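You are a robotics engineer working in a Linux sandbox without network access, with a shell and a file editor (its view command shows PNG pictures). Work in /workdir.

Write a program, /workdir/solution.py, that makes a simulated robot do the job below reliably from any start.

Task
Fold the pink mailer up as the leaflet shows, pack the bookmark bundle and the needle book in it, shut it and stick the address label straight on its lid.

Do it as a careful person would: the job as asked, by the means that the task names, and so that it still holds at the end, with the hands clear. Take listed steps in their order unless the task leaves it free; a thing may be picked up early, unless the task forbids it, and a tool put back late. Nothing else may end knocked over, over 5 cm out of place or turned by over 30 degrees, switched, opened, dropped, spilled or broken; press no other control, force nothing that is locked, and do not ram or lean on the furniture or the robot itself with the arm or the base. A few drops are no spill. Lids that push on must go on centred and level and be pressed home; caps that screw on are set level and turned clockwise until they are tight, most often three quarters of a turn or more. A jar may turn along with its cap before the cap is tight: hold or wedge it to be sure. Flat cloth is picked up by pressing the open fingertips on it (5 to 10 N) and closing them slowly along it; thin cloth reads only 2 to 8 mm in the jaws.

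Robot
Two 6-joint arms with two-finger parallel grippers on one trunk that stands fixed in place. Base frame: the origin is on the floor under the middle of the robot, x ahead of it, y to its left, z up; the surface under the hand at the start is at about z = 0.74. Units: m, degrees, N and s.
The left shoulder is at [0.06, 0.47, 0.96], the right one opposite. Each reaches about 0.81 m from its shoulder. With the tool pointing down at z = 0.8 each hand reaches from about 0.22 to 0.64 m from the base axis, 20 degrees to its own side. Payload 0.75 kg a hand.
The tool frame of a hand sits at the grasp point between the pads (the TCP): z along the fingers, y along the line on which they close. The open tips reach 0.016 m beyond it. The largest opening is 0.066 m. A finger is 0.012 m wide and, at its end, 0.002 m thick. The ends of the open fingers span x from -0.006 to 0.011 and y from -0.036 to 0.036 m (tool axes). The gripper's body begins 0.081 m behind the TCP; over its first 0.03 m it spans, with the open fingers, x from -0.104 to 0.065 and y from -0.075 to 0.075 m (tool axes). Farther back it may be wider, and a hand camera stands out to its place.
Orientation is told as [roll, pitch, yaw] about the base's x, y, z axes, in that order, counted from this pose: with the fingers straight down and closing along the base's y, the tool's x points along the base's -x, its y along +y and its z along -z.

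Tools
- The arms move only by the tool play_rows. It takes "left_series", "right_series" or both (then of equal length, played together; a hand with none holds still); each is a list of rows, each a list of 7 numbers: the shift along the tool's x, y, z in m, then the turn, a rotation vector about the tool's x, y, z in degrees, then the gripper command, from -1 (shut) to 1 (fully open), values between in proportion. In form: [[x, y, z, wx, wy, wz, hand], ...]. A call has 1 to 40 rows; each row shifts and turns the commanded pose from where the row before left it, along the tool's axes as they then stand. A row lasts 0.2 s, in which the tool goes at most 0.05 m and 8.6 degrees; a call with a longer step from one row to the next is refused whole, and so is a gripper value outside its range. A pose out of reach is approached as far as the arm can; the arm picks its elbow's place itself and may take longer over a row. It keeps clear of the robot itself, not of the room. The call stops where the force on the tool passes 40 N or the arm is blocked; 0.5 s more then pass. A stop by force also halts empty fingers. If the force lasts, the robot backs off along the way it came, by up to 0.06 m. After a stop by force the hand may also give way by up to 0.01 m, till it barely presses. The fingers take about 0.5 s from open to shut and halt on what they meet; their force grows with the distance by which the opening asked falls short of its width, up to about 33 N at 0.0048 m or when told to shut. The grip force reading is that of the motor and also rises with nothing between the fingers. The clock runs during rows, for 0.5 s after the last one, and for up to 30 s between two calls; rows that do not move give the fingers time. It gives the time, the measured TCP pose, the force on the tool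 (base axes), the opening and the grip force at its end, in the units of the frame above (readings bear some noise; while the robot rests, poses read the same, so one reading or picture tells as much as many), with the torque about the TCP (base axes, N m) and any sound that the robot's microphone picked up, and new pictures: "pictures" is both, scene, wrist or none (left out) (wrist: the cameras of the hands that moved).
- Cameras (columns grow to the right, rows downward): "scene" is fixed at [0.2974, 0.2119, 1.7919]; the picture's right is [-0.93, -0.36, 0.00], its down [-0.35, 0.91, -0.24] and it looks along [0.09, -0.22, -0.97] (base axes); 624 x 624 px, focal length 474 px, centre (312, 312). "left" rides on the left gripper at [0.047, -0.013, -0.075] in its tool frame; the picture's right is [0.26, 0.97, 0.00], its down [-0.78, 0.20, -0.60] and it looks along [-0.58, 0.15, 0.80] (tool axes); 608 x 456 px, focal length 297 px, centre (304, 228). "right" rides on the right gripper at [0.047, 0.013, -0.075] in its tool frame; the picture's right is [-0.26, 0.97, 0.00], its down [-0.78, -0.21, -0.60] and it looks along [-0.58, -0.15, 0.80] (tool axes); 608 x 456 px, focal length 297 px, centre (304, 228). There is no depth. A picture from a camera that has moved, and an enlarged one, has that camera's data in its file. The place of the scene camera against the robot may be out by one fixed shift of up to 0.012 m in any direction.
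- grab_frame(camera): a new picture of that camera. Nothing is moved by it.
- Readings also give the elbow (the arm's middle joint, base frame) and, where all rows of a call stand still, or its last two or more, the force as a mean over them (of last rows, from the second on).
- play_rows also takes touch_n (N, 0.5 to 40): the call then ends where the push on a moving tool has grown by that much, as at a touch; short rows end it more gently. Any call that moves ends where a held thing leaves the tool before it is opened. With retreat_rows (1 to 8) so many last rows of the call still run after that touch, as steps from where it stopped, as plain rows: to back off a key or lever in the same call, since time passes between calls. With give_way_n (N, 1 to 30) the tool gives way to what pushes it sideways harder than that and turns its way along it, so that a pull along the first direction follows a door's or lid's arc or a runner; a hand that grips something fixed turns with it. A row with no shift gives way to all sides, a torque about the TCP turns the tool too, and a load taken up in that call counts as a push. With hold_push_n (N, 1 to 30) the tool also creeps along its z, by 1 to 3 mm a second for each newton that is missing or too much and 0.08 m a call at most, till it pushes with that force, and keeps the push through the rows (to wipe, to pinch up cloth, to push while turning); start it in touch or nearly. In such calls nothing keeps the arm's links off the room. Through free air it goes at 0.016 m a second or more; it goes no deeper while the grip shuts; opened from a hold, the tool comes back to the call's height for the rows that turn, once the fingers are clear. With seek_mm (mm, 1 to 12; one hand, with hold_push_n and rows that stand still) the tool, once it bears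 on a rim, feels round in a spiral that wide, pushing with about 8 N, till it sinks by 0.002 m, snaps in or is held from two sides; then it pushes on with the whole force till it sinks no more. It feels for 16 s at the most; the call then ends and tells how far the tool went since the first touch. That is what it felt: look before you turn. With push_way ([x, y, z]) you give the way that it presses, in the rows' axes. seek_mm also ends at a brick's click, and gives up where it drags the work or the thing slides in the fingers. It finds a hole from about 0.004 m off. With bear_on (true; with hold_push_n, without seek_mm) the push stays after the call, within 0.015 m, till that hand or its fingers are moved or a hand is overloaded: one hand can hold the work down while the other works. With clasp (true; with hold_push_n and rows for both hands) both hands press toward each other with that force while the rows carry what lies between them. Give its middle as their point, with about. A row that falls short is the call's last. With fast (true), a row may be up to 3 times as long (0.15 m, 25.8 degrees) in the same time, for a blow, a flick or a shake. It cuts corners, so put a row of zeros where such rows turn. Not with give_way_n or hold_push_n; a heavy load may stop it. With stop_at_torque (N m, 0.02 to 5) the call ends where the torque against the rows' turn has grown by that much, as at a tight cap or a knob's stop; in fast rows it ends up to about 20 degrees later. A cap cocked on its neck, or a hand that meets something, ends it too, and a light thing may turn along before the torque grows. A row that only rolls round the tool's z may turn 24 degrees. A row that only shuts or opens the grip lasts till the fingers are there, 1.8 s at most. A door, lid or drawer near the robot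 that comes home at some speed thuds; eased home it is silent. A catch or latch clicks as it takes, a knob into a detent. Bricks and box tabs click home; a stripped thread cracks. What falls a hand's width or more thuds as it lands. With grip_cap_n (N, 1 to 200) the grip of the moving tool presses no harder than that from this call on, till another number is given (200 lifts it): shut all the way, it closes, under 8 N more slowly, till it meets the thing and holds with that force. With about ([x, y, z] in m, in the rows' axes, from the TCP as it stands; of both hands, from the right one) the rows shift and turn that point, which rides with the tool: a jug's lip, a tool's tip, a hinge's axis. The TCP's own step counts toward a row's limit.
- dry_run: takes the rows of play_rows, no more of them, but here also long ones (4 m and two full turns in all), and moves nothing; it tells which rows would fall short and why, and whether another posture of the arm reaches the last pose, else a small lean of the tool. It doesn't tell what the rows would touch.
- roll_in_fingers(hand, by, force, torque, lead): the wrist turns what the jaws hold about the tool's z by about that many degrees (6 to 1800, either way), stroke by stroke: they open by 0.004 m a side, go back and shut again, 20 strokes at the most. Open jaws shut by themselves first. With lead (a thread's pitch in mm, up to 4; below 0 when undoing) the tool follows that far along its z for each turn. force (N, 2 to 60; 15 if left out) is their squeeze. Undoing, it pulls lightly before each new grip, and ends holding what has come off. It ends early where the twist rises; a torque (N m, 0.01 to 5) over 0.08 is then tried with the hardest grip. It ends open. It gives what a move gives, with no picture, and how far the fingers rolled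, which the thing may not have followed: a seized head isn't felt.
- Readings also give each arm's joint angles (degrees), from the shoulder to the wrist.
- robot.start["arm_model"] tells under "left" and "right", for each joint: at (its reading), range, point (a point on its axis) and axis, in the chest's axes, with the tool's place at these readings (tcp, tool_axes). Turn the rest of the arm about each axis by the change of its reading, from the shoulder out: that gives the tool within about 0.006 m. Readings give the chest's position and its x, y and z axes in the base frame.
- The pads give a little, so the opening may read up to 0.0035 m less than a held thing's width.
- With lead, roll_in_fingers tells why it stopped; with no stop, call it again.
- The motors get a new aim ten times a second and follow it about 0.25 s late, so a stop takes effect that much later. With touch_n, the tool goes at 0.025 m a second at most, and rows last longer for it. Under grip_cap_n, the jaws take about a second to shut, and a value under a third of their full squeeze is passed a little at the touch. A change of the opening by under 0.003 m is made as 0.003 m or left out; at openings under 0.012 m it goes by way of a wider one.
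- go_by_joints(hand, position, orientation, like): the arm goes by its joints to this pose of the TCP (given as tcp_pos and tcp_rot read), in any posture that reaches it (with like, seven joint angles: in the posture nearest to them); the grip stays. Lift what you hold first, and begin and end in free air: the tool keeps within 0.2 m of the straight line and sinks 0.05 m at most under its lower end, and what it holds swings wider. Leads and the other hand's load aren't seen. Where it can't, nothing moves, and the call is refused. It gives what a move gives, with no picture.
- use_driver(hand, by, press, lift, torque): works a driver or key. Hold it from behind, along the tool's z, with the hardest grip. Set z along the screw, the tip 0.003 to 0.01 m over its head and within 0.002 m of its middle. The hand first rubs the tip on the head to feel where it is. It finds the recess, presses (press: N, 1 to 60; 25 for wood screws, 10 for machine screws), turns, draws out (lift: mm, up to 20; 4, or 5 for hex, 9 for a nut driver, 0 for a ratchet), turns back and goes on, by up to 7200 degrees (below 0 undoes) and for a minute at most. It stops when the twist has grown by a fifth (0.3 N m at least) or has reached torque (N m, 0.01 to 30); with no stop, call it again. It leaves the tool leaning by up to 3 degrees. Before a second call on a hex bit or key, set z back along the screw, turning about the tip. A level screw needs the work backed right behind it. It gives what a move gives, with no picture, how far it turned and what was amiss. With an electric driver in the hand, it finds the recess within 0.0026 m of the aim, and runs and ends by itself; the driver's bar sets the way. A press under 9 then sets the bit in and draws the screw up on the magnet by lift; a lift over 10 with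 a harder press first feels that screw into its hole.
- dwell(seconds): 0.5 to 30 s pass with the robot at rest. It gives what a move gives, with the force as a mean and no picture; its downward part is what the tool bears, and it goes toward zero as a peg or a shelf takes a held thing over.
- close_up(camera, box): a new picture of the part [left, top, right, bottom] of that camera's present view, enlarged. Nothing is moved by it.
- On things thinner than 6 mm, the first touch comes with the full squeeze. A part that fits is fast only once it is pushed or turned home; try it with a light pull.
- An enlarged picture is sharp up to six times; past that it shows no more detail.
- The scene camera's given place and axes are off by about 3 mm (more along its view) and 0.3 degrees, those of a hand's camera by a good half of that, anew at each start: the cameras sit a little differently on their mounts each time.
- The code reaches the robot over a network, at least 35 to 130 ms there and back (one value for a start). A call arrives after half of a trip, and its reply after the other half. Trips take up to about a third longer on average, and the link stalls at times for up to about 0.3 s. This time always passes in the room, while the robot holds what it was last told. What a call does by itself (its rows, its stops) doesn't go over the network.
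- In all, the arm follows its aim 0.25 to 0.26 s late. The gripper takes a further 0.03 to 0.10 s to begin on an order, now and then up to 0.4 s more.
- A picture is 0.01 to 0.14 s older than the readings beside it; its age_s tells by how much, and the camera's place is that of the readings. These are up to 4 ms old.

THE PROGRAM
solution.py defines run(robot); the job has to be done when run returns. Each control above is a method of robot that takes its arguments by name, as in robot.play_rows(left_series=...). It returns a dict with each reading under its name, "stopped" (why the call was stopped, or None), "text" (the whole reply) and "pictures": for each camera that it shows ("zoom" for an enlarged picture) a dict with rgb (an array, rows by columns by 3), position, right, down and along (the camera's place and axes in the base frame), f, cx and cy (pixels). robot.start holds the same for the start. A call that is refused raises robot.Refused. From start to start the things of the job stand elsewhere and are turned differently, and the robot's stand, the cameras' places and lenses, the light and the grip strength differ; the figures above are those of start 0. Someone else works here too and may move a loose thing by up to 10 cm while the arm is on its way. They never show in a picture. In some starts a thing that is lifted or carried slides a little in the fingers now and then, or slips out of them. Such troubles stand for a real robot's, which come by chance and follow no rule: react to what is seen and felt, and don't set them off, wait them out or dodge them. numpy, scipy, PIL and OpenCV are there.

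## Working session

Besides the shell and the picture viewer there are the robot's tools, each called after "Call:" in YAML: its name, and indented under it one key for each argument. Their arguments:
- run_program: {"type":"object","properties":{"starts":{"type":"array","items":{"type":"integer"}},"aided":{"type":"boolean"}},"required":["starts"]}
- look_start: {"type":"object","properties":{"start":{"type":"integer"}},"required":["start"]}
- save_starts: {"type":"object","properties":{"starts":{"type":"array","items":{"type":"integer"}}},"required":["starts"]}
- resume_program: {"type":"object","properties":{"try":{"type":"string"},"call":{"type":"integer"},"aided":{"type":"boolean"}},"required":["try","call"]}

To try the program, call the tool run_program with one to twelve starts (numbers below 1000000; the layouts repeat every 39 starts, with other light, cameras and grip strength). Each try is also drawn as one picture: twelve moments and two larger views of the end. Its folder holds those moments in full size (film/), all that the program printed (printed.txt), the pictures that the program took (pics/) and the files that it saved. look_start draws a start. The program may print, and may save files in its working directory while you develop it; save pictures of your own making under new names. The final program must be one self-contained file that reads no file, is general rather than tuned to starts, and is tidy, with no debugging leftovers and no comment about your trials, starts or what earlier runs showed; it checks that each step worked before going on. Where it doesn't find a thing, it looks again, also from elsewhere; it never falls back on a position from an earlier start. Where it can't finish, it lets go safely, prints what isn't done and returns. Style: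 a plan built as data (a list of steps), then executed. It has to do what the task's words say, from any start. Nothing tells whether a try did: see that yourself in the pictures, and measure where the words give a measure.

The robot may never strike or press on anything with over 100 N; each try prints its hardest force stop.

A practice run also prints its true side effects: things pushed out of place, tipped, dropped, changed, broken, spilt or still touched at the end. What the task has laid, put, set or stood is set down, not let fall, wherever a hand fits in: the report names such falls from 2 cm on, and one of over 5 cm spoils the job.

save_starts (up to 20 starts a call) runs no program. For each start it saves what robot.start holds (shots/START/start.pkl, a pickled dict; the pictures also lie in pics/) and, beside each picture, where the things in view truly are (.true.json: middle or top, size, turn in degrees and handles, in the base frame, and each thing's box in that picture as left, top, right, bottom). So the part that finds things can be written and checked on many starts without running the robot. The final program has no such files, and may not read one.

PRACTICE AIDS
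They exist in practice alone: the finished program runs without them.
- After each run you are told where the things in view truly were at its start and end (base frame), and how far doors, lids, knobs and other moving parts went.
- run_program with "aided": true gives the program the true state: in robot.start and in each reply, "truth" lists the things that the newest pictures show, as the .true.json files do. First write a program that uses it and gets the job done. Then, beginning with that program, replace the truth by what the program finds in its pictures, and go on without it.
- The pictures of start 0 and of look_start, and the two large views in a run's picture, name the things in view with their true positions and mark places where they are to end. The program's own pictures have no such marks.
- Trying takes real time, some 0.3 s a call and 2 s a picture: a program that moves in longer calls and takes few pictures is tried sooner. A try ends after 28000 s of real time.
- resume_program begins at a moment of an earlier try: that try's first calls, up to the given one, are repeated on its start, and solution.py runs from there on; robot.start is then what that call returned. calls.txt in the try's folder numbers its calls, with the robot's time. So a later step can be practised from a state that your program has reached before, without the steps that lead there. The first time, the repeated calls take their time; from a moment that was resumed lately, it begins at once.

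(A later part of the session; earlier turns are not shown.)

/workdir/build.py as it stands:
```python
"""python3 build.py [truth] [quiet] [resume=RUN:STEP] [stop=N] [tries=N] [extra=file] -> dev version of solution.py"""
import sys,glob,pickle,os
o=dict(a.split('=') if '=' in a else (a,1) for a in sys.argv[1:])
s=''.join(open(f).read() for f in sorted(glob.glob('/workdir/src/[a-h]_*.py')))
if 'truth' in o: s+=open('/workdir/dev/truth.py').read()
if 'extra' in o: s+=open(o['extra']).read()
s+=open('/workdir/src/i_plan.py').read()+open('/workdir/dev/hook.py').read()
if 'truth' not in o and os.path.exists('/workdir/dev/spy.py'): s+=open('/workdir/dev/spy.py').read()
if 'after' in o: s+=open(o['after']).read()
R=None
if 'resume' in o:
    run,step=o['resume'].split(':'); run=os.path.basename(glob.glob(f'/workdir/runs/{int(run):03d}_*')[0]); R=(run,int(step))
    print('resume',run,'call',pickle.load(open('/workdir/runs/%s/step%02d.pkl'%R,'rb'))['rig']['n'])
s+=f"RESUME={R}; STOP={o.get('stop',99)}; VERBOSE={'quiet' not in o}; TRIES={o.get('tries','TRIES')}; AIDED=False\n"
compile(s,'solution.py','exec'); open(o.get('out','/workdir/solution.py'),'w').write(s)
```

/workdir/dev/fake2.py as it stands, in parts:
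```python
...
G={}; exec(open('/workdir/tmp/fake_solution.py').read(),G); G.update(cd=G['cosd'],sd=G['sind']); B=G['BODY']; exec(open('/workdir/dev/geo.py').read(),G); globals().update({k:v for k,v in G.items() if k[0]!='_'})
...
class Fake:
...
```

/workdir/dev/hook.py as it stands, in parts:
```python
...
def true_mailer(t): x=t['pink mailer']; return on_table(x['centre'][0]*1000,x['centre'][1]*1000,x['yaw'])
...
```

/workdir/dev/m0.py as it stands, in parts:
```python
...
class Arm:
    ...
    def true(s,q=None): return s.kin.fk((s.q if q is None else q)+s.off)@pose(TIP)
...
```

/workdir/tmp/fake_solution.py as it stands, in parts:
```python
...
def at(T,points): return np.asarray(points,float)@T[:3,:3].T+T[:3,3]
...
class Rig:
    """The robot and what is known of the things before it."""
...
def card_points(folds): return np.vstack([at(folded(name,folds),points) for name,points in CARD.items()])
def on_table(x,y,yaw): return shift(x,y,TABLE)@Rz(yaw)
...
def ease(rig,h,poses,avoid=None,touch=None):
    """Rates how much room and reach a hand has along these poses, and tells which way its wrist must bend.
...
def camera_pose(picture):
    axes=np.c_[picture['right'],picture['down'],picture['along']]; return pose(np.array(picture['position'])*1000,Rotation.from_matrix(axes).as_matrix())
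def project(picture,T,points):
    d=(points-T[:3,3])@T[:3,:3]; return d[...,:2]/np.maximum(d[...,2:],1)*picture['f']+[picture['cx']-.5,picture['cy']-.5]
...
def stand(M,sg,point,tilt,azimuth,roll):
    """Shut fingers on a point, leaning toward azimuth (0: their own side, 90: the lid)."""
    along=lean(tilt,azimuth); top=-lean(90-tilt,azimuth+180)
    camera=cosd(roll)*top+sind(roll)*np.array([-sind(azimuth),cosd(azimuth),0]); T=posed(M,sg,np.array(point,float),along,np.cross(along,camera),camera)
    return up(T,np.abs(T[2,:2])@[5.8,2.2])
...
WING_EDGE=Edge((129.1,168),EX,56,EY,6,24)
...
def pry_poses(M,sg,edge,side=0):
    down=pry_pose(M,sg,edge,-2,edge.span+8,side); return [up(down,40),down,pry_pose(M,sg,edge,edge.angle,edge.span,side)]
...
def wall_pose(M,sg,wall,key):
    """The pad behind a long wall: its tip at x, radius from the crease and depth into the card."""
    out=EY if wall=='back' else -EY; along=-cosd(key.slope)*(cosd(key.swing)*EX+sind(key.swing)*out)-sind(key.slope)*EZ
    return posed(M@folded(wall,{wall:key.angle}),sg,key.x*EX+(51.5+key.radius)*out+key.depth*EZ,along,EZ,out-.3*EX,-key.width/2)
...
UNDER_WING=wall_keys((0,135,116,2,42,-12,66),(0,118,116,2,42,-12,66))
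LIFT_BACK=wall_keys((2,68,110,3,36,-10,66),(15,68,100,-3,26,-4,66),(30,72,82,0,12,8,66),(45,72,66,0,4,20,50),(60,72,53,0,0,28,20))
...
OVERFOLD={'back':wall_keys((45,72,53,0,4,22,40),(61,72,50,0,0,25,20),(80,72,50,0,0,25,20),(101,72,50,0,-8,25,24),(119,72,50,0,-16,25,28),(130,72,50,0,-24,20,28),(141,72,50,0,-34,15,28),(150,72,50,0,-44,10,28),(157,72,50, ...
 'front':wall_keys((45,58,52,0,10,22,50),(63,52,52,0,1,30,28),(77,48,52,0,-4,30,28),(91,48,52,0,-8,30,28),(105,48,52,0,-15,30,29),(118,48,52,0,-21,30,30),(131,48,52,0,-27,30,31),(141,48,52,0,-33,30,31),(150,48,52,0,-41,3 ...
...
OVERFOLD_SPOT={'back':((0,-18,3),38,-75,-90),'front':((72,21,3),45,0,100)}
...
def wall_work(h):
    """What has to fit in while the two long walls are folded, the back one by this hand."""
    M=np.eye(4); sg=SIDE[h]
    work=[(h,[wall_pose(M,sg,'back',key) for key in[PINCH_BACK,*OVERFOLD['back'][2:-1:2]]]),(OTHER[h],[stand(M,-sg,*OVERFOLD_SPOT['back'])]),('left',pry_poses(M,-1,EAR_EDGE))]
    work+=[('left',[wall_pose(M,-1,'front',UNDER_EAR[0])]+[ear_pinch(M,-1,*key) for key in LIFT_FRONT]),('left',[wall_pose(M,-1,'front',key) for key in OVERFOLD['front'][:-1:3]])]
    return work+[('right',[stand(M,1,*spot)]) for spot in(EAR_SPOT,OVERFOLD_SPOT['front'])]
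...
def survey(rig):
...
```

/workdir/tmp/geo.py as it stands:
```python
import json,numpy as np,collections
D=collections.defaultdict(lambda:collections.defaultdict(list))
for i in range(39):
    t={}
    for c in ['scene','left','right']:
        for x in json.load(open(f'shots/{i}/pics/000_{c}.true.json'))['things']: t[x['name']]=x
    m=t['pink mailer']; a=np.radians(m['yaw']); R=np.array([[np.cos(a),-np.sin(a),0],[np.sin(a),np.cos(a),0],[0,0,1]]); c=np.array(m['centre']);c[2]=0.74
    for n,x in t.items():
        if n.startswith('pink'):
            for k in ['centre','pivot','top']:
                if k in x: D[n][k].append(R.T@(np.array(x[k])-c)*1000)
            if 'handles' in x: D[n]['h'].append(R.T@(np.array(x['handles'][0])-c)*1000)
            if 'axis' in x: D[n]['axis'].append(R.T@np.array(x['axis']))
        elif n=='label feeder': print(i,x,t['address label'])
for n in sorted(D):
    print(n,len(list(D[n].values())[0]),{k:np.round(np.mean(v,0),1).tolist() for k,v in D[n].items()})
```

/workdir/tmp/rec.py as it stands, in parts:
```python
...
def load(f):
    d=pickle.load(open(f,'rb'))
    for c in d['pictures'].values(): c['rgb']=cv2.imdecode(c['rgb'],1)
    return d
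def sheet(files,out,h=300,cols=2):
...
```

```bash
cd /workdir; cat > tmp/r2.py <<'E'
import sys; sys.path.insert(0,'/workdir/dev'); sys.argv+=['-f']
from fake2 import *
G['dev']=lambda *a,**k:None
f=Fake(3); rig=Rig(f); G['AIDED']=True; survey(rig); rig.things={}
def E(h,poses,M): return ease(rig,h,[M@T for T in poses])[0]
I=np.eye(4)
def rates(M):
    pry_=max(E('left',pry_poses(I,-1,WING_EDGE,s),M)-s/10 for s in(0,15))
    lift=E('left',[wall_pose(I,-1,'back',k) for k in UNDER_WING+LIFT_BACK+OVERFOLD['back'][2::2]],M)
    hold=E('right',[stand(I,1,*OVERFOLD_SPOT['back'])],M)
    front=min(E(h,p,M) for h,p in wall_work('left')[2:])
    return pry_,lift,hold,front
for yaw in(-70,-80,-90,-100):
    print('yaw',yaw)
    for x in(330,345,360,375,390):
        print(x,' | '.join('%3d %3d %3d %3d'%tuple(np.clip(rates(on_table(x,y,yaw)),-9,99)) for y in(-40,0,40,80,120)))
E
python3 build.py truth tries=1 out=tmp/fake_solution.py; OMP_NUM_THREADS=1 python3 tmp/r2.py
```

```text
yaw -70
330   1  17  -9  -9 |  21  17  -9  -9 |  33  17  -9  -9 |  43  17  -9  -9 |  44  17  -9  -9
345  -9  21  -7  -9 |  15  29  -7  -9 |  29  32  -7  -9 |  39  32  -7  -9 |  41  32  -7  -9
360  -9  21   7  -9 |   9  28   7  -9 |  24  35   7  -9 |  35  42   7  -9 |  44  47   7  -9
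375  -9  20  12  -9 |   0  28  16  -9 |  19  35  22  -9 |  30  42  22  -9 |  40  48  22  -9
390  -9  21  10  -9 |  -9  28  14  -9 |  12  35  22  -9 |  25  41  32  -9 |  35  48  21  -9
yaw -80
330  -9  31  -9  -9 |   9  37  -9  -9 |  25  40  -9  -9 |  37  40  -9  -9 |  41  40  -9  -9
345  -9  32   0  -9 |   1  38   0  -9 |  20  44   0  -9 |  32  50   0  -9 |  42  55   0  -9
360  -9  33  14  -9 |  -9  39  14  -9 |  14  45  14  -9 |  28  51  14  -9 |  38  51  14  -9
375  -9  27  27  -9 |  -9  38  29  -9 |   7  38  29  -9 |  22  38  29  -9 |  33  38  16  -9
390  -9  18  25   0 |  -9  25  32   0 |  -2  25  40   0 |  16  25  29   0 |  27  25  13   0
yaw -90
330  -9  24  -2  -9 |  -7  38  -2  -9 |  16  42  -2  -9 |  30  42  -2  -9 |  40  42  -2  -9
345  -9  17  12  -7 |  -9  29  12  -7 |  10  29  12  -7 |  25  29  12  -7 |  36  29   8  -7
360  -9  10  27   5 |  -9  16  27   5 |   2  16  27   5 |  20  16  25   5 |  31  16   6   5
375  -9   3  42  20 |  -9   3  42  20 |  -9   3  37  20 |  14   3  23  20 |  26   3   3  20
390  -9  -9  42  20 |  -9  -9  46  35 |  -9  -9  35  35 |   6  -9  21  32 |  21  -9   0  16
yaw -100
330  -9   4   7   3 |  -9  10   7   3 |   6  10   7   3 |  23  10   7   3 |  35  10  -7   3
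345  -9  -2  20  18 |  -9  -2  20  18 |  -2  -2  20  18 |  18  -2  16  18 |  30  -2  -9  16
360  -9  -9  32  23 |  -9  -9  32  33 |  -9  -9  30  29 |  12  -9  14  23 |  26  -9  -9  18
375  -9  -9  44  26 |  -9  -9  41  35 |  -9  -9  29  30 |   4  -9  12  24 |  20  -9  -9  20
390  -9  -9  50  25 |  -9  -9  40  37 |  -9  -9  27  31 |  -7  -9   9  26 |   8  -9  -9  17
```

```bash
cd /workdir; cat > tmp/c1.py <<'E'
import sys; sys.path.insert(0,'/workdir/tmp'); from rp import *
import json,cv2
rows=[]
for n in range(39):
    s=pickle.load(open(f'shots/{n}/start.pkl','rb')); t={}
    for f in glob.glob(f'shots/{n}/pics/*.true.json'): t.update({x['name']:x for x in json.load(open(f))['things']})
    M=true_mailer(t)
    for cam,c in s['pictures'].items():
        im=cv2.GaussianBlur(c['rgb'].astype('f4'),(0,0),1); L=np.log(im+12); a=L[...,0]-L[...,1]; b=L[...,2]-L[...,1]; H,W=a.shape
        u=project(c,camera_pose(c),at(M,card_points({}))).round().astype(int); u=u[(u>=0).all(1)&(u[:,0]<W)&(u[:,1]<H)]; v=(u[:,1],u[:,0]); k=(im[v][:,0]>130)&(a[v]>0.02)
        g=(a<-.1)&(im[...,1]>60); dark=(im.max(2)<90)&(im.max(2)>30)&(a>-.1)
        if k.sum()>100: rows.append([n,cam=='scene',*np.percentile(a[v][k],[15,50]),np.median(b[v][k]),np.median(im[v][k][:,0]),np.median(a[g]),np.percentile(a[g],90),np.median(b[g]),np.median(im[g][:,1]),np.median(a[dark]),np.median(b[dark])])
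R=np.array(rows); np.set_printoptions(precision=2)
print('pink a15 a50 b R | green a a90 b G | dark a b'); print(np.percentile(R[:,2:],[0,5,50,95,100],axis=0)); print(R[np.argsort(R[:,3])[:5]])
worst=R[np.argsort(R[:,3])[:2],:2].tolist()+R[np.argsort(-R[:,6])[:2],:2].tolist()+R[np.argsort(R[:,9])[:2],:2].tolist()
ims=[cv2.resize(pickle.load(open(f'shots/{int(n)}/start.pkl','rb'))['pictures']['scene' if s else 'right']['rgb'],(380,340),interpolation=cv2.INTER_AREA) for n,s in worst]
cv2.imwrite('tmp/sheet.png',np.vstack([np.hstack(ims[:3]),np.hstack(ims[3:])])[...,::-1]); print(worst)
E
python3 tmp/c1.py
```

```text
pink a15 a50 b R | green a a90 b G | dark a b
[[  0.04   0.08  -0.07 172.14  -0.42  -0.37  -0.27 104.76  -0.07  -0.13]
 [  0.06   0.12  -0.06 212.2   -0.36  -0.33  -0.25 127.99  -0.01  -0.12]
 [  0.21   0.26  -0.01 243.36  -0.31  -0.27  -0.19 150.02   0.05  -0.07]
 [  0.29   0.32   0.04 254.25  -0.24  -0.21  -0.14 177.06   0.11  -0.01]
 [  0.38   0.39   0.07 254.56  -0.21  -0.18  -0.11 184.55   0.15   0.04]]
[[ 24.     0.     0.05   0.08  -0.03 254.53  -0.28  -0.26  -0.22 171.16   0.06  -0.08]
 [ 33.     0.     0.04   0.08  -0.02 254.15  -0.29  -0.27  -0.23 176.61   0.04  -0.09]
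 [ 13.     0.     0.07   0.1    0.03 254.18  -0.34  -0.31  -0.13 180.27   0.01  -0.03]
 [ 28.     0.     0.09   0.12   0.04 236.84  -0.39  -0.36  -0.14 161.83  -0.05  -0.02]
 [ 31.     1.     0.05   0.12  -0.01 253.32  -0.3   -0.24  -0.19 147.82   0.04  -0.04]]
[[24.0, 0.0], [33.0, 0.0], [17.0, 0.0], [15.0, 0.0], [13.0, 0.0], [23.0, 0.0]]
```

View /workdir/tmp/sheet.png

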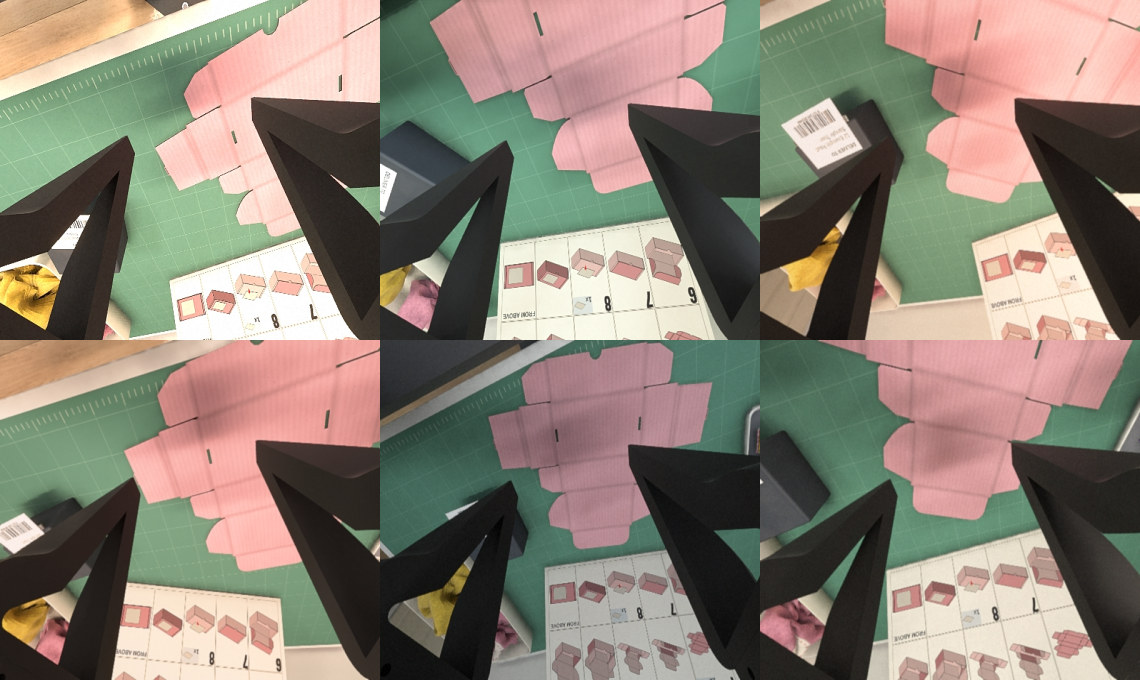

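```bash
cd /workdir; ls; wc src/* dev/*.py
```

```text
build.py
dev
fk.sh
last.sh
mk.sh
pics
runs
shots
solution.py
src
start0
tmp
    92    423   5261 src/a_geom.py
   134    676   8971 src/b_arms.py
    38    145   2615 src/c_mailer.py
    95    435   6210 src/d_room.py
     7     17    463 src/e_vision.py
    72    344   4566 src/f_hold.py
   219   1061  18828 src/g_fold.py
   122    643   9618 src/h_pack.py
    30    167   2093 src/i_plan.py
    67    303   4657 dev/d1.py
    39    115   2278 dev/e1.py
    23     67   1908 dev/e10.py
    18     67   1455 dev/e11.py
    15     56   1209 dev/e12.py
    27     74   2003 dev/e13.py
     3      7    198 dev/e14.py
    13     32    779 dev/e15.py
    27     97   2166 dev/e16.py
     3      5    125 dev/e17.py
     5     12    295 dev/e18.py
     7     30    703 dev/e19.py
    22    103   1349 dev/e2.py
     9     45    998 dev/e20.py
     6     22    528 dev/e21.py
     9     23    850 dev/e22.py
     9     30    655 dev/e23.py
     4      7    182 dev/e24.py
    11     37   1034 dev/e25.py
     3     11    222 dev/e26.py
     5     31    607 dev/e27.py
     4     27    533 dev/e28.py
     4     15    298 dev/e29.py
    12     29    759 dev/e3.py
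     3      9    174 dev/e30.py
     9     26    492 dev/e31.py
    13     45   1042 dev/e32.py
    12     43   1010 dev/e33.py
    22     71   1633 dev/e34.py
    17     64   1475 dev/e35.py
     9     25    783 dev/e36.py
    30     90   2038 dev/e4.py
    12     33    968 dev/e5.py
    23     64   1397 dev/e6.py
    22     60   1491 dev/e7.py
    33     98   2223 dev/e8.py
    23     61   1820 dev/e9.py
    38    259   3119 dev/fake.py
    57    364   4617 dev/fake2.py
    56    215   3555 dev/geo.py
    68    328   4102 dev/hook.py
    45    119   2151 dev/k0.py
    71    261   3789 dev/k1.py
   125    478   7748 dev/m0.py
   121    472   6713 dev/m1.py
    11     43    608 dev/mont.py
   113    437   8390 dev/s1.py
    76    285   7131 dev/s2.py
    76    263   6294 dev/s3.py
    17     69    940 dev/s4.py
    54    227   3636 dev/t1.py
    96    332   7007 dev/truth.py
    40    101   2781 dev/v0.py
    57    169   4344 dev/v1.py
  2503  10267 177887 total
```

```bash
cd /workdir; cat src/a_geom.py src/b_arms.py
```

```text
"""Folds the pink mailer, packs it, shuts it and sticks the address label on its lid.

Lengths are in mm, angles in degrees, forces in N; a pose is a 4 x 4 matrix. The mailer's frame lies on the table
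under the middle of its base, with X to its right and Y toward its lid. The job is the list PLAN at the end.
"""
import re
from collections import namedtuple
import cv2
import numpy as np
from scipy.ndimage import map_coordinates
from scipy.optimize import least_squares
from scipy.spatial import cKDTree
from scipy.spatial.transform import Rotation
## Poses
EX,EY,EZ=np.eye(3)
DOWN=np.diag([-1.,1,-1])
def sind(a): return np.sin(np.radians(a))
def cosd(a): return np.cos(np.radians(a))
def atan2d(y,x): return np.degrees(np.arctan2(y,x))
def wrap(a): return (a+180)%360-180
def unit(v): return np.array(v,float)/np.linalg.norm(v)
def pose(p=(0,0,0),R=None):
    T=np.eye(4); T[:3,3]=p
    if R is not None: T[:3,:3]=R
    return T
def shift(x,y,z): return pose((x,y,z))
def Rx(a): c,n=cosd(a),sind(a); return np.array([[1,0,0,0],[0,c,-n,0],[0,n,c,0],[0,0,0,1.]])
def Ry(a): c,n=cosd(a),sind(a); return np.array([[c,0,n,0],[0,1,0,0],[-n,0,c,0],[0,0,0,1.]])
def Rz(a): c,n=cosd(a),sind(a); return np.array([[c,-n,0,0],[n,c,0,0],[0,0,1,0],[0,0,0,1.]])
def rotation(vector): return cv2.Rodrigues(np.radians(np.array(vector,float)))[0]
def rotvec(R): return Rotation.from_matrix(R).as_rotvec(degrees=True)
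def twist(x): return pose(x[:3],rotation(x[3:6]))
def inv(T): return pose(-T[:3,:3].T@T[:3,3],T[:3,:3].T)
def at(T,points): return np.asarray(points,float)@T[:3,:3].T+T[:3,3]
def yaw_of(T): return atan2d(T[1,0],T[0,0])
def between(A,B,t): return pose(A[:3,3]*(1-t)+B[:3,3]*t,A[:3,:3]@rotation(t*rotvec(A[:3,:3].T@B[:3,:3])))
def apart(A,B):
    """The distance and the angle between two poses."""
    return np.linalg.norm(A[:3,3]-B[:3,3]),np.degrees(np.arccos(np.clip((np.sum(A[:3,:3]*B[:3,:3])-1)/2,-1,1)))
def up(T,d): return shift(0,0,d)@T
def back(T,d): return T@shift(0,0,-d)
def moved(T,frame,*d):
    """T shifted by d along the axes of frame."""
    return pose(frame[:3,:3]@d)@T
def hand(point,along,closing,camera,offset=0):
    """The pose of the fingertips, with the big camera housing toward camera.

    The place that lies offset from their middle along the closing line is at point.
    """
    z=unit(along); y=unit(np.array(closing,float)-z*np.dot(closing,z)); T=pose(point,np.c_[np.cross(y,z),y,z])@shift(0,-offset,0)
    return T@Rz(180) if T[:3,0]@camera>0 else T
def lean(tilt,azimuth): return np.array([-sind(tilt)*cosd(azimuth),-sind(tilt)*sind(azimuth),-cosd(tilt)])
def outline(polygon,step):
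    """Points along a polygon and its direction at each."""
    points,ways=[],[]; polygon=np.array(polygon,float)
    for a,b in zip(polygon,np.roll(polygon,-1,0)):
        n=max(1,int(np.linalg.norm(b-a)/step)); points.append(a+np.outer((np.arange(n)+.5)/n,b-a)); ways.append(np.tile(unit(b-a),(n,1)))
    return np.vstack(points),np.vstack(ways)
## Arm kinematics
HANDS=('left','right')
SIDE={'left':-1,'right':1}
OTHER={'left':'right','right':'left'}
SHOULDER={'left':np.array([60.,470,960]),'right':np.array([60.,-470,960])}
UPPER,ELBOW,FORE,WRIST=300.,59.6,300.,199.8
LIMITS=np.array([[-175,175],[-104,70],[2,178],[-175,175],[-105,126],[-175,175.]])
TIP=shift(2.5,0,16)  # the middle of the fingertips, seen from the TCP
def read_pose(reply,h): return pose(np.array(reply[h+'_tcp_pos'])*1000,Rotation.from_euler('xyz',reply[h+'_tcp_rot'],degrees=True).as_matrix()@DOWN)
def read_joints(reply,h): sg=SIDE[h]; return np.array(reply[h+'_joint angles'])[[0,1,3,4,5,6]]*[sg,1,1,sg,1,sg]
def links(h,q):
    """The frames behind the six joints; the last one is the TCP's."""
    waist=pose(SHOULDER[h])@Rz(q[0]); upper=waist@Ry(q[1]); elbow=upper@shift(ELBOW,0,UPPER)@Ry(q[2]); fore=elbow@shift(0,0,FORE)@Rz(q[3]); wrist=fore@Ry(q[4])
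    return waist,upper,elbow,fore,wrist,wrist@Rz(q[5])@shift(0,0,WRIST)
def fk(h,q): return links(h,q)[5]
def jacobian(h,q,point):
    """The speed of a point of the hand and the axis of turn for each joint."""
    frames=links(h,q); axes=np.array([F[:3,k] for F,k in zip(frames,(2,1,1,2,1,2))])
    return np.cross(axes,point-np.array([F[:3,3] for F in frames])).T,axes.T
def ik(h,T):
    """The two postures that put the TCP at T, with the wrist bent either way; none if it is too far."""
    w=T[:3,3]-WRIST*T[:3,2]-SHOULDER[h]; reach=np.linalg.norm(w); upper=np.hypot(UPPER,ELBOW); kink=atan2d(ELBOW,UPPER)
    if not 50<reach<upper+FORE-.5: return []
    bend=np.degrees(np.arccos((reach**2-upper**2-FORE**2)/(2*upper*FORE)))
    arm=[atan2d(w[1],w[0]),atan2d(np.hypot(w[0],w[1]),w[2])-atan2d(FORE*sind(bend),upper+FORE*cosd(bend))-kink,bend+kink]
    R=(Rz(arm[0])@Ry(arm[1]+arm[2]))[:3,:3].T@T[:3,:3]
    a,b,c=atan2d(R[1,2],R[0,2]),atan2d(np.hypot(R[0,2],R[1,2]),R[2,2]),atan2d(R[2,1],-R[2,0])
    return [np.array([*arm,a,b,c]),np.array([*arm,wrap(a+180),-b,wrap(c+180)])]
def refine(h,T,q):
    """The posture next to q that puts the TCP at T."""
    for _ in range(3):
        F=fk(h,q); speed,axes=jacobian(h,q,F[:3,3]); J=np.vstack([np.radians(speed),3*axes]); miss=np.r_[T[:3,3]-F[:3,3],3*rotvec(T[:3,:3]@F[:3,:3].T)]
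        q=q+np.linalg.solve(J.T@J+.05*np.eye(6),J.T@miss)
    return q
## Driving the soft arms
PLAY=np.array([.13,.60,.35,.12,.12,.10])  # how far friction lets each joint trail its command
STIFFNESS=np.radians([150,530,450,156,74,21.])*1000  # N mm a degree
class Trouble(Exception):
    """A step went otherwise than it should."""
class OutOfReach(Trouble):
    """An arm cannot take a pose."""
# A way is a list of poses and of these. What is left out stays as it is.
To=namedtuple('To','pose width force',defaults=(None,None))
Swing=namedtuple('Swing','posture')
Grip=namedtuple('Grip','width rows',defaults=(3,))
Push=namedtuple('Push','down')
class Arm:
    """One arm. Its posture reads q, is wanted at q_wanted and is commanded to q_told."""
    def __init__(s,h,reply):
        s.h=h; s.offset=np.zeros(6); s.mount=np.eye(4); s.heading=np.zeros(6); s.holds=None; s.carries=None; s.held_width=0
        s.read(reply); s.width=s.opening; s.resync()
    def read(s,reply): s.q=refine(s.h,read_pose(reply,s.h),read_joints(reply,s.h)); s.opening=reply[s.h+'_opening']*1000
    def resync(s): s.q_told=s.q.copy(); s.q_wanted=s.q.copy(); s.force=np.zeros(3)
    def tip(s,q=None): return fk(s.h,(s.q if q is None else q)+s.offset)@TIP
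    def goal(s): return s.tip(s.q_wanted)
    def lag(s): return (s.goal()-s.tip())[:3,3]
    def lacking(s,way):
        """The push along way that would take the fingertips to where they are wanted."""
        J=way@jacobian(s.h,s.q+s.offset,s.tip()[:3,3])[0]; return way@s.lag()/np.radians(J@(J/STIFFNESS))
    def solve(s,T,near=None,bend=0):
        """The posture for a pose of the fingertips: with the wrist bent that way, or else next to near."""
        found=[q-s.offset for q in ik(s.h,T@inv(TIP))]; found=[q for q in found if np.all(q>LIMITS[:,0]+1.5) and np.all(q<LIMITS[:,1]-1.5)]
        if not found: raise OutOfReach(f'the {s.h} hand cannot reach {T[:3,3].round()}')
        near=s.q_wanted if near is None else near
        return min(found,key=lambda q:-bend*q[4] if bend else np.abs(q-near).sum())
    def swing(s,start,end):
        """Postures from start to end, a row apart. The forearm rolls only while the wrist is bent."""
        t=np.linspace(0,1,101); fine=start+np.outer(t,end-start)
        share=np.cumsum(np.minimum(np.abs(fine[:,4]),20)**2+1); roll=start[3]+(end[3]-start[3])*(share-share[0])/(share[-1]-share[0])
        fine[:,5]=np.clip(fine[:,5]+fine[:,3]-roll,-173,173); fine[:,3]=roll
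        tips=[s.tip(q) for q in fine[::10]]; gaps=np.array([apart(A,B) for A,B in zip(tips,tips[1:])])
        rows=np.r_[0,np.cumsum(np.max([gaps[:,0]/35,gaps[:,1]/6.5,np.abs(np.diff(fine[::10],axis=0)).max(1)/9],0))]+t[::10]*1e-6
        picks=np.interp(np.linspace(0,rows[-1],int(rows[-1])+2)[1:],rows,t[::10])
        return np.array([np.interp(picks,t,joint) for joint in fine.T]).T
    def line(s,q,end,speed,turn):
        """Postures along the straight line from q to the pose end, each with its share of the way."""
        start=s.tip(q); length,angle=apart(start,end); n=np.ceil(max(length/(speed*.2),angle/(turn*.2),1)); t=0
        while t<1-1e-9:
            step=min(1/n,1-t)
            while np.abs((ahead:=s.solve(between(start,end,t+step),q))-q).max()>=9:
                step/=2
                if step<.02/n: raise OutOfReach(f'the {s.h} wrist cannot follow to {end[:3,3].round()}')
            t,q=t+step,ahead
            yield t,q
    def plan(s,way,speed,turn):
        """The posture, opening and force for each row of a way."""
        states=[(s.q_wanted,s.width,s.force)]
        for part in way:
            q,width,force=states[-1]
            if isinstance(part,Grip): states+=[(q,part.width,force)]*part.rows
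            elif isinstance(part,Push): states+=[(q,width,force*(1-t)-t*part.down*EZ) for t in (1/3,2/3,1)]
            elif isinstance(part,Swing): states+=[(x,width,force) for x in s.swing(q,part.posture)]
            else:
                part=part if isinstance(part,To) else To(part)
                wider=0 if part.width is None else part.width-width; end=force if part.force is None else np.array(part.force,float)
                states+=[(x,width+t*wider,force*(1-t)+t*end) for t,x in s.line(q,part.pose,speed,turn)]
        return states[1:]
    def rows(s,states):
        """The rows that lead the soft, sticky joints through these states."""
        rows=[]; s.q_expected=s.q.copy()
        for q,width,force in states:
            load=jacobian(s.h,q+s.offset,s.tip(q)[:3,3])[0].T@force/STIFFNESS
            change=np.where(np.abs(q-s.q_wanted)>.03,q-s.q_wanted,load) if force.any() else q-s.q_expected
            moving=np.abs(change)>(.005 if force.any() else .03)
            s.heading=np.where(moving,np.sign(change),s.heading); s.q_expected=np.where(moving,q,s.q_expected)
            told=q+PLAY*s.heading+load; start=fk(s.h,s.q_told); length,angle=apart(start,fk(s.h,told)); excess=max(length/48,angle/8.3)
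            if excess>1: told=s.q_told+(told-s.q_told)*.97/excess
            step=inv(start)@fk(s.h,told)
            rows.append(np.r_[step[:3,3]/1000,rotvec(step[:3,:3]),np.clip(width/33-1,-1,1)].tolist())
            s.q_told,s.q_wanted,s.force,s.width=told,q,force,width
        return rows
    def trim(s):
        """Learns from a move through free air how far the robot's command has drifted from q_told."""
        drift=between(np.eye(4),inv(fk(s.h,s.q_expected))@fk(s.h,s.q),.7); s.q_told=refine(s.h,fk(s.h,s.q_told)@drift,s.q_told)
class Rig:
    """The robot and what is known of the things before it."""
    def __init__(s,robot):
        s.robot=robot; s.arm={h:Arm(h,robot.start) for h in HANDS}; s.scene=robot.start['pictures']['scene']; s.scene_pose=camera_pose(s.scene)
        s.mailer=None; s.folds=dict.fromkeys(PANELS,0); s.things={}; s.clicked=False
    def call(s,name,**arguments):
        try: reply=getattr(s.robot,name)(**arguments)
        except s.robot.Refused as reason: raise Trouble(f'the robot refused: {reason}') from None
        if 'left_tcp_pos' in reply:
            for arm in s.arm.values(): arm.read(reply)
        s.clicked|='click' in reply.get('text','')
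        return reply
    def play(s,states,free=False,wait=0,**options):
        """Plays rows for one or both hands. Any stop lets both arms go slack, so their pushes are taken up again."""
        n=max(map(len,states.values()))+wait; states={h:x+x[-1:]*(n-len(x)) for h,x in states.items()}; done=0
        while done<n:
            stop=s.call('play_rows',**{h+'_series':s.arm[h].rows(x[done:done+40]) for h,x in states.items()},**options)['stopped']
            if not stop: done+=40; continue
            if 'left the tool' not in stop:
                for arm in s.arm.values(): arm.resync()
                raise Trouble('a hand was stopped')
            for arm in s.arm.values(): arm.q_told=arm.q.copy()
            idle={h+'_series':arm.rows([(arm.q_wanted,arm.width,arm.force)]*2) for h,arm in s.arm.items() if h not in states}
            if idle: s.call('play_rows',**idle)
            done=min(done+int(re.search(r'row (\d+)',stop+' row 1')[1])-1,n-1)
        for h in states:
            arm=s.arm[h]; length,angle=apart(arm.tip(),arm.goal())
            if length>45 or angle>15 or abs(arm.q[3]-arm.q_wanted[3])>100:
                dev('astray',arm.q.round(),arm.q_wanted.round()); arm.resync(); raise Trouble(f'the {h} hand is not where it was sent')
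            if free and not arm.force.any(): arm.trim()
    def move(s,h,*way,speed=60,turn=25,**how):
        """Takes one hand along a way. Rows cannot tell which way the wrist is to bend, so it passes straight by its joints."""
        arm=s.arm[h]; states=arm.plan(way,speed,turn)
        while True:
            bends=np.array([q[4] for q,_,_ in states])*np.sign(arm.q_wanted[4]); beyond=np.flatnonzero(bends<-7)
            if not len(beyond): return s.play({h:states},**how)
            before=np.flatnonzero(bends[:beyond[0]]>7); states,first=states[beyond[0]:],states[:before.max(initial=-1)+1]
            if first: s.play({h:first},free=True)
            s.go_by_joints(h,states[0][0])
    def go_by_joints(s,h,q):
        arm=s.arm[h]; T=fk(h,q); sg=SIDE[h]; turn=Rotation.from_matrix(T[:3,:3]@DOWN).as_euler('xyz',degrees=True)
        reply=s.call('go_by_joints',hand=h,position=(T[:3,3]/1000).tolist(),orientation=turn.tolist(),like=np.insert(q*[sg,1,1,sg,1,sg],2,0).tolist()); arm.resync()
        dev('by joints',(arm.q-q).round(1))
        if reply['stopped']: raise Trouble(f'the {h} arm was stopped')
        arm.q_told,arm.q_wanted=q,q
    def settle(s,h): s.move(h,Grip(s.arm[h].width,2),free=True)
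    def move_together(s,ends,rows):
        """Both hands go straight to their ends in step."""
        states={h:[] for h in ends}
        for h,end in ends.items():
            arm=s.arm[h]; q=arm.q_wanted
            for t in np.linspace(0,1,rows+1)[1:]:
                q=arm.solve(between(arm.goal(),end.pose,t),q); states[h].append((q,arm.width,arm.force*(1-t)+t*np.array(end.force)))
        s.play(states)
```

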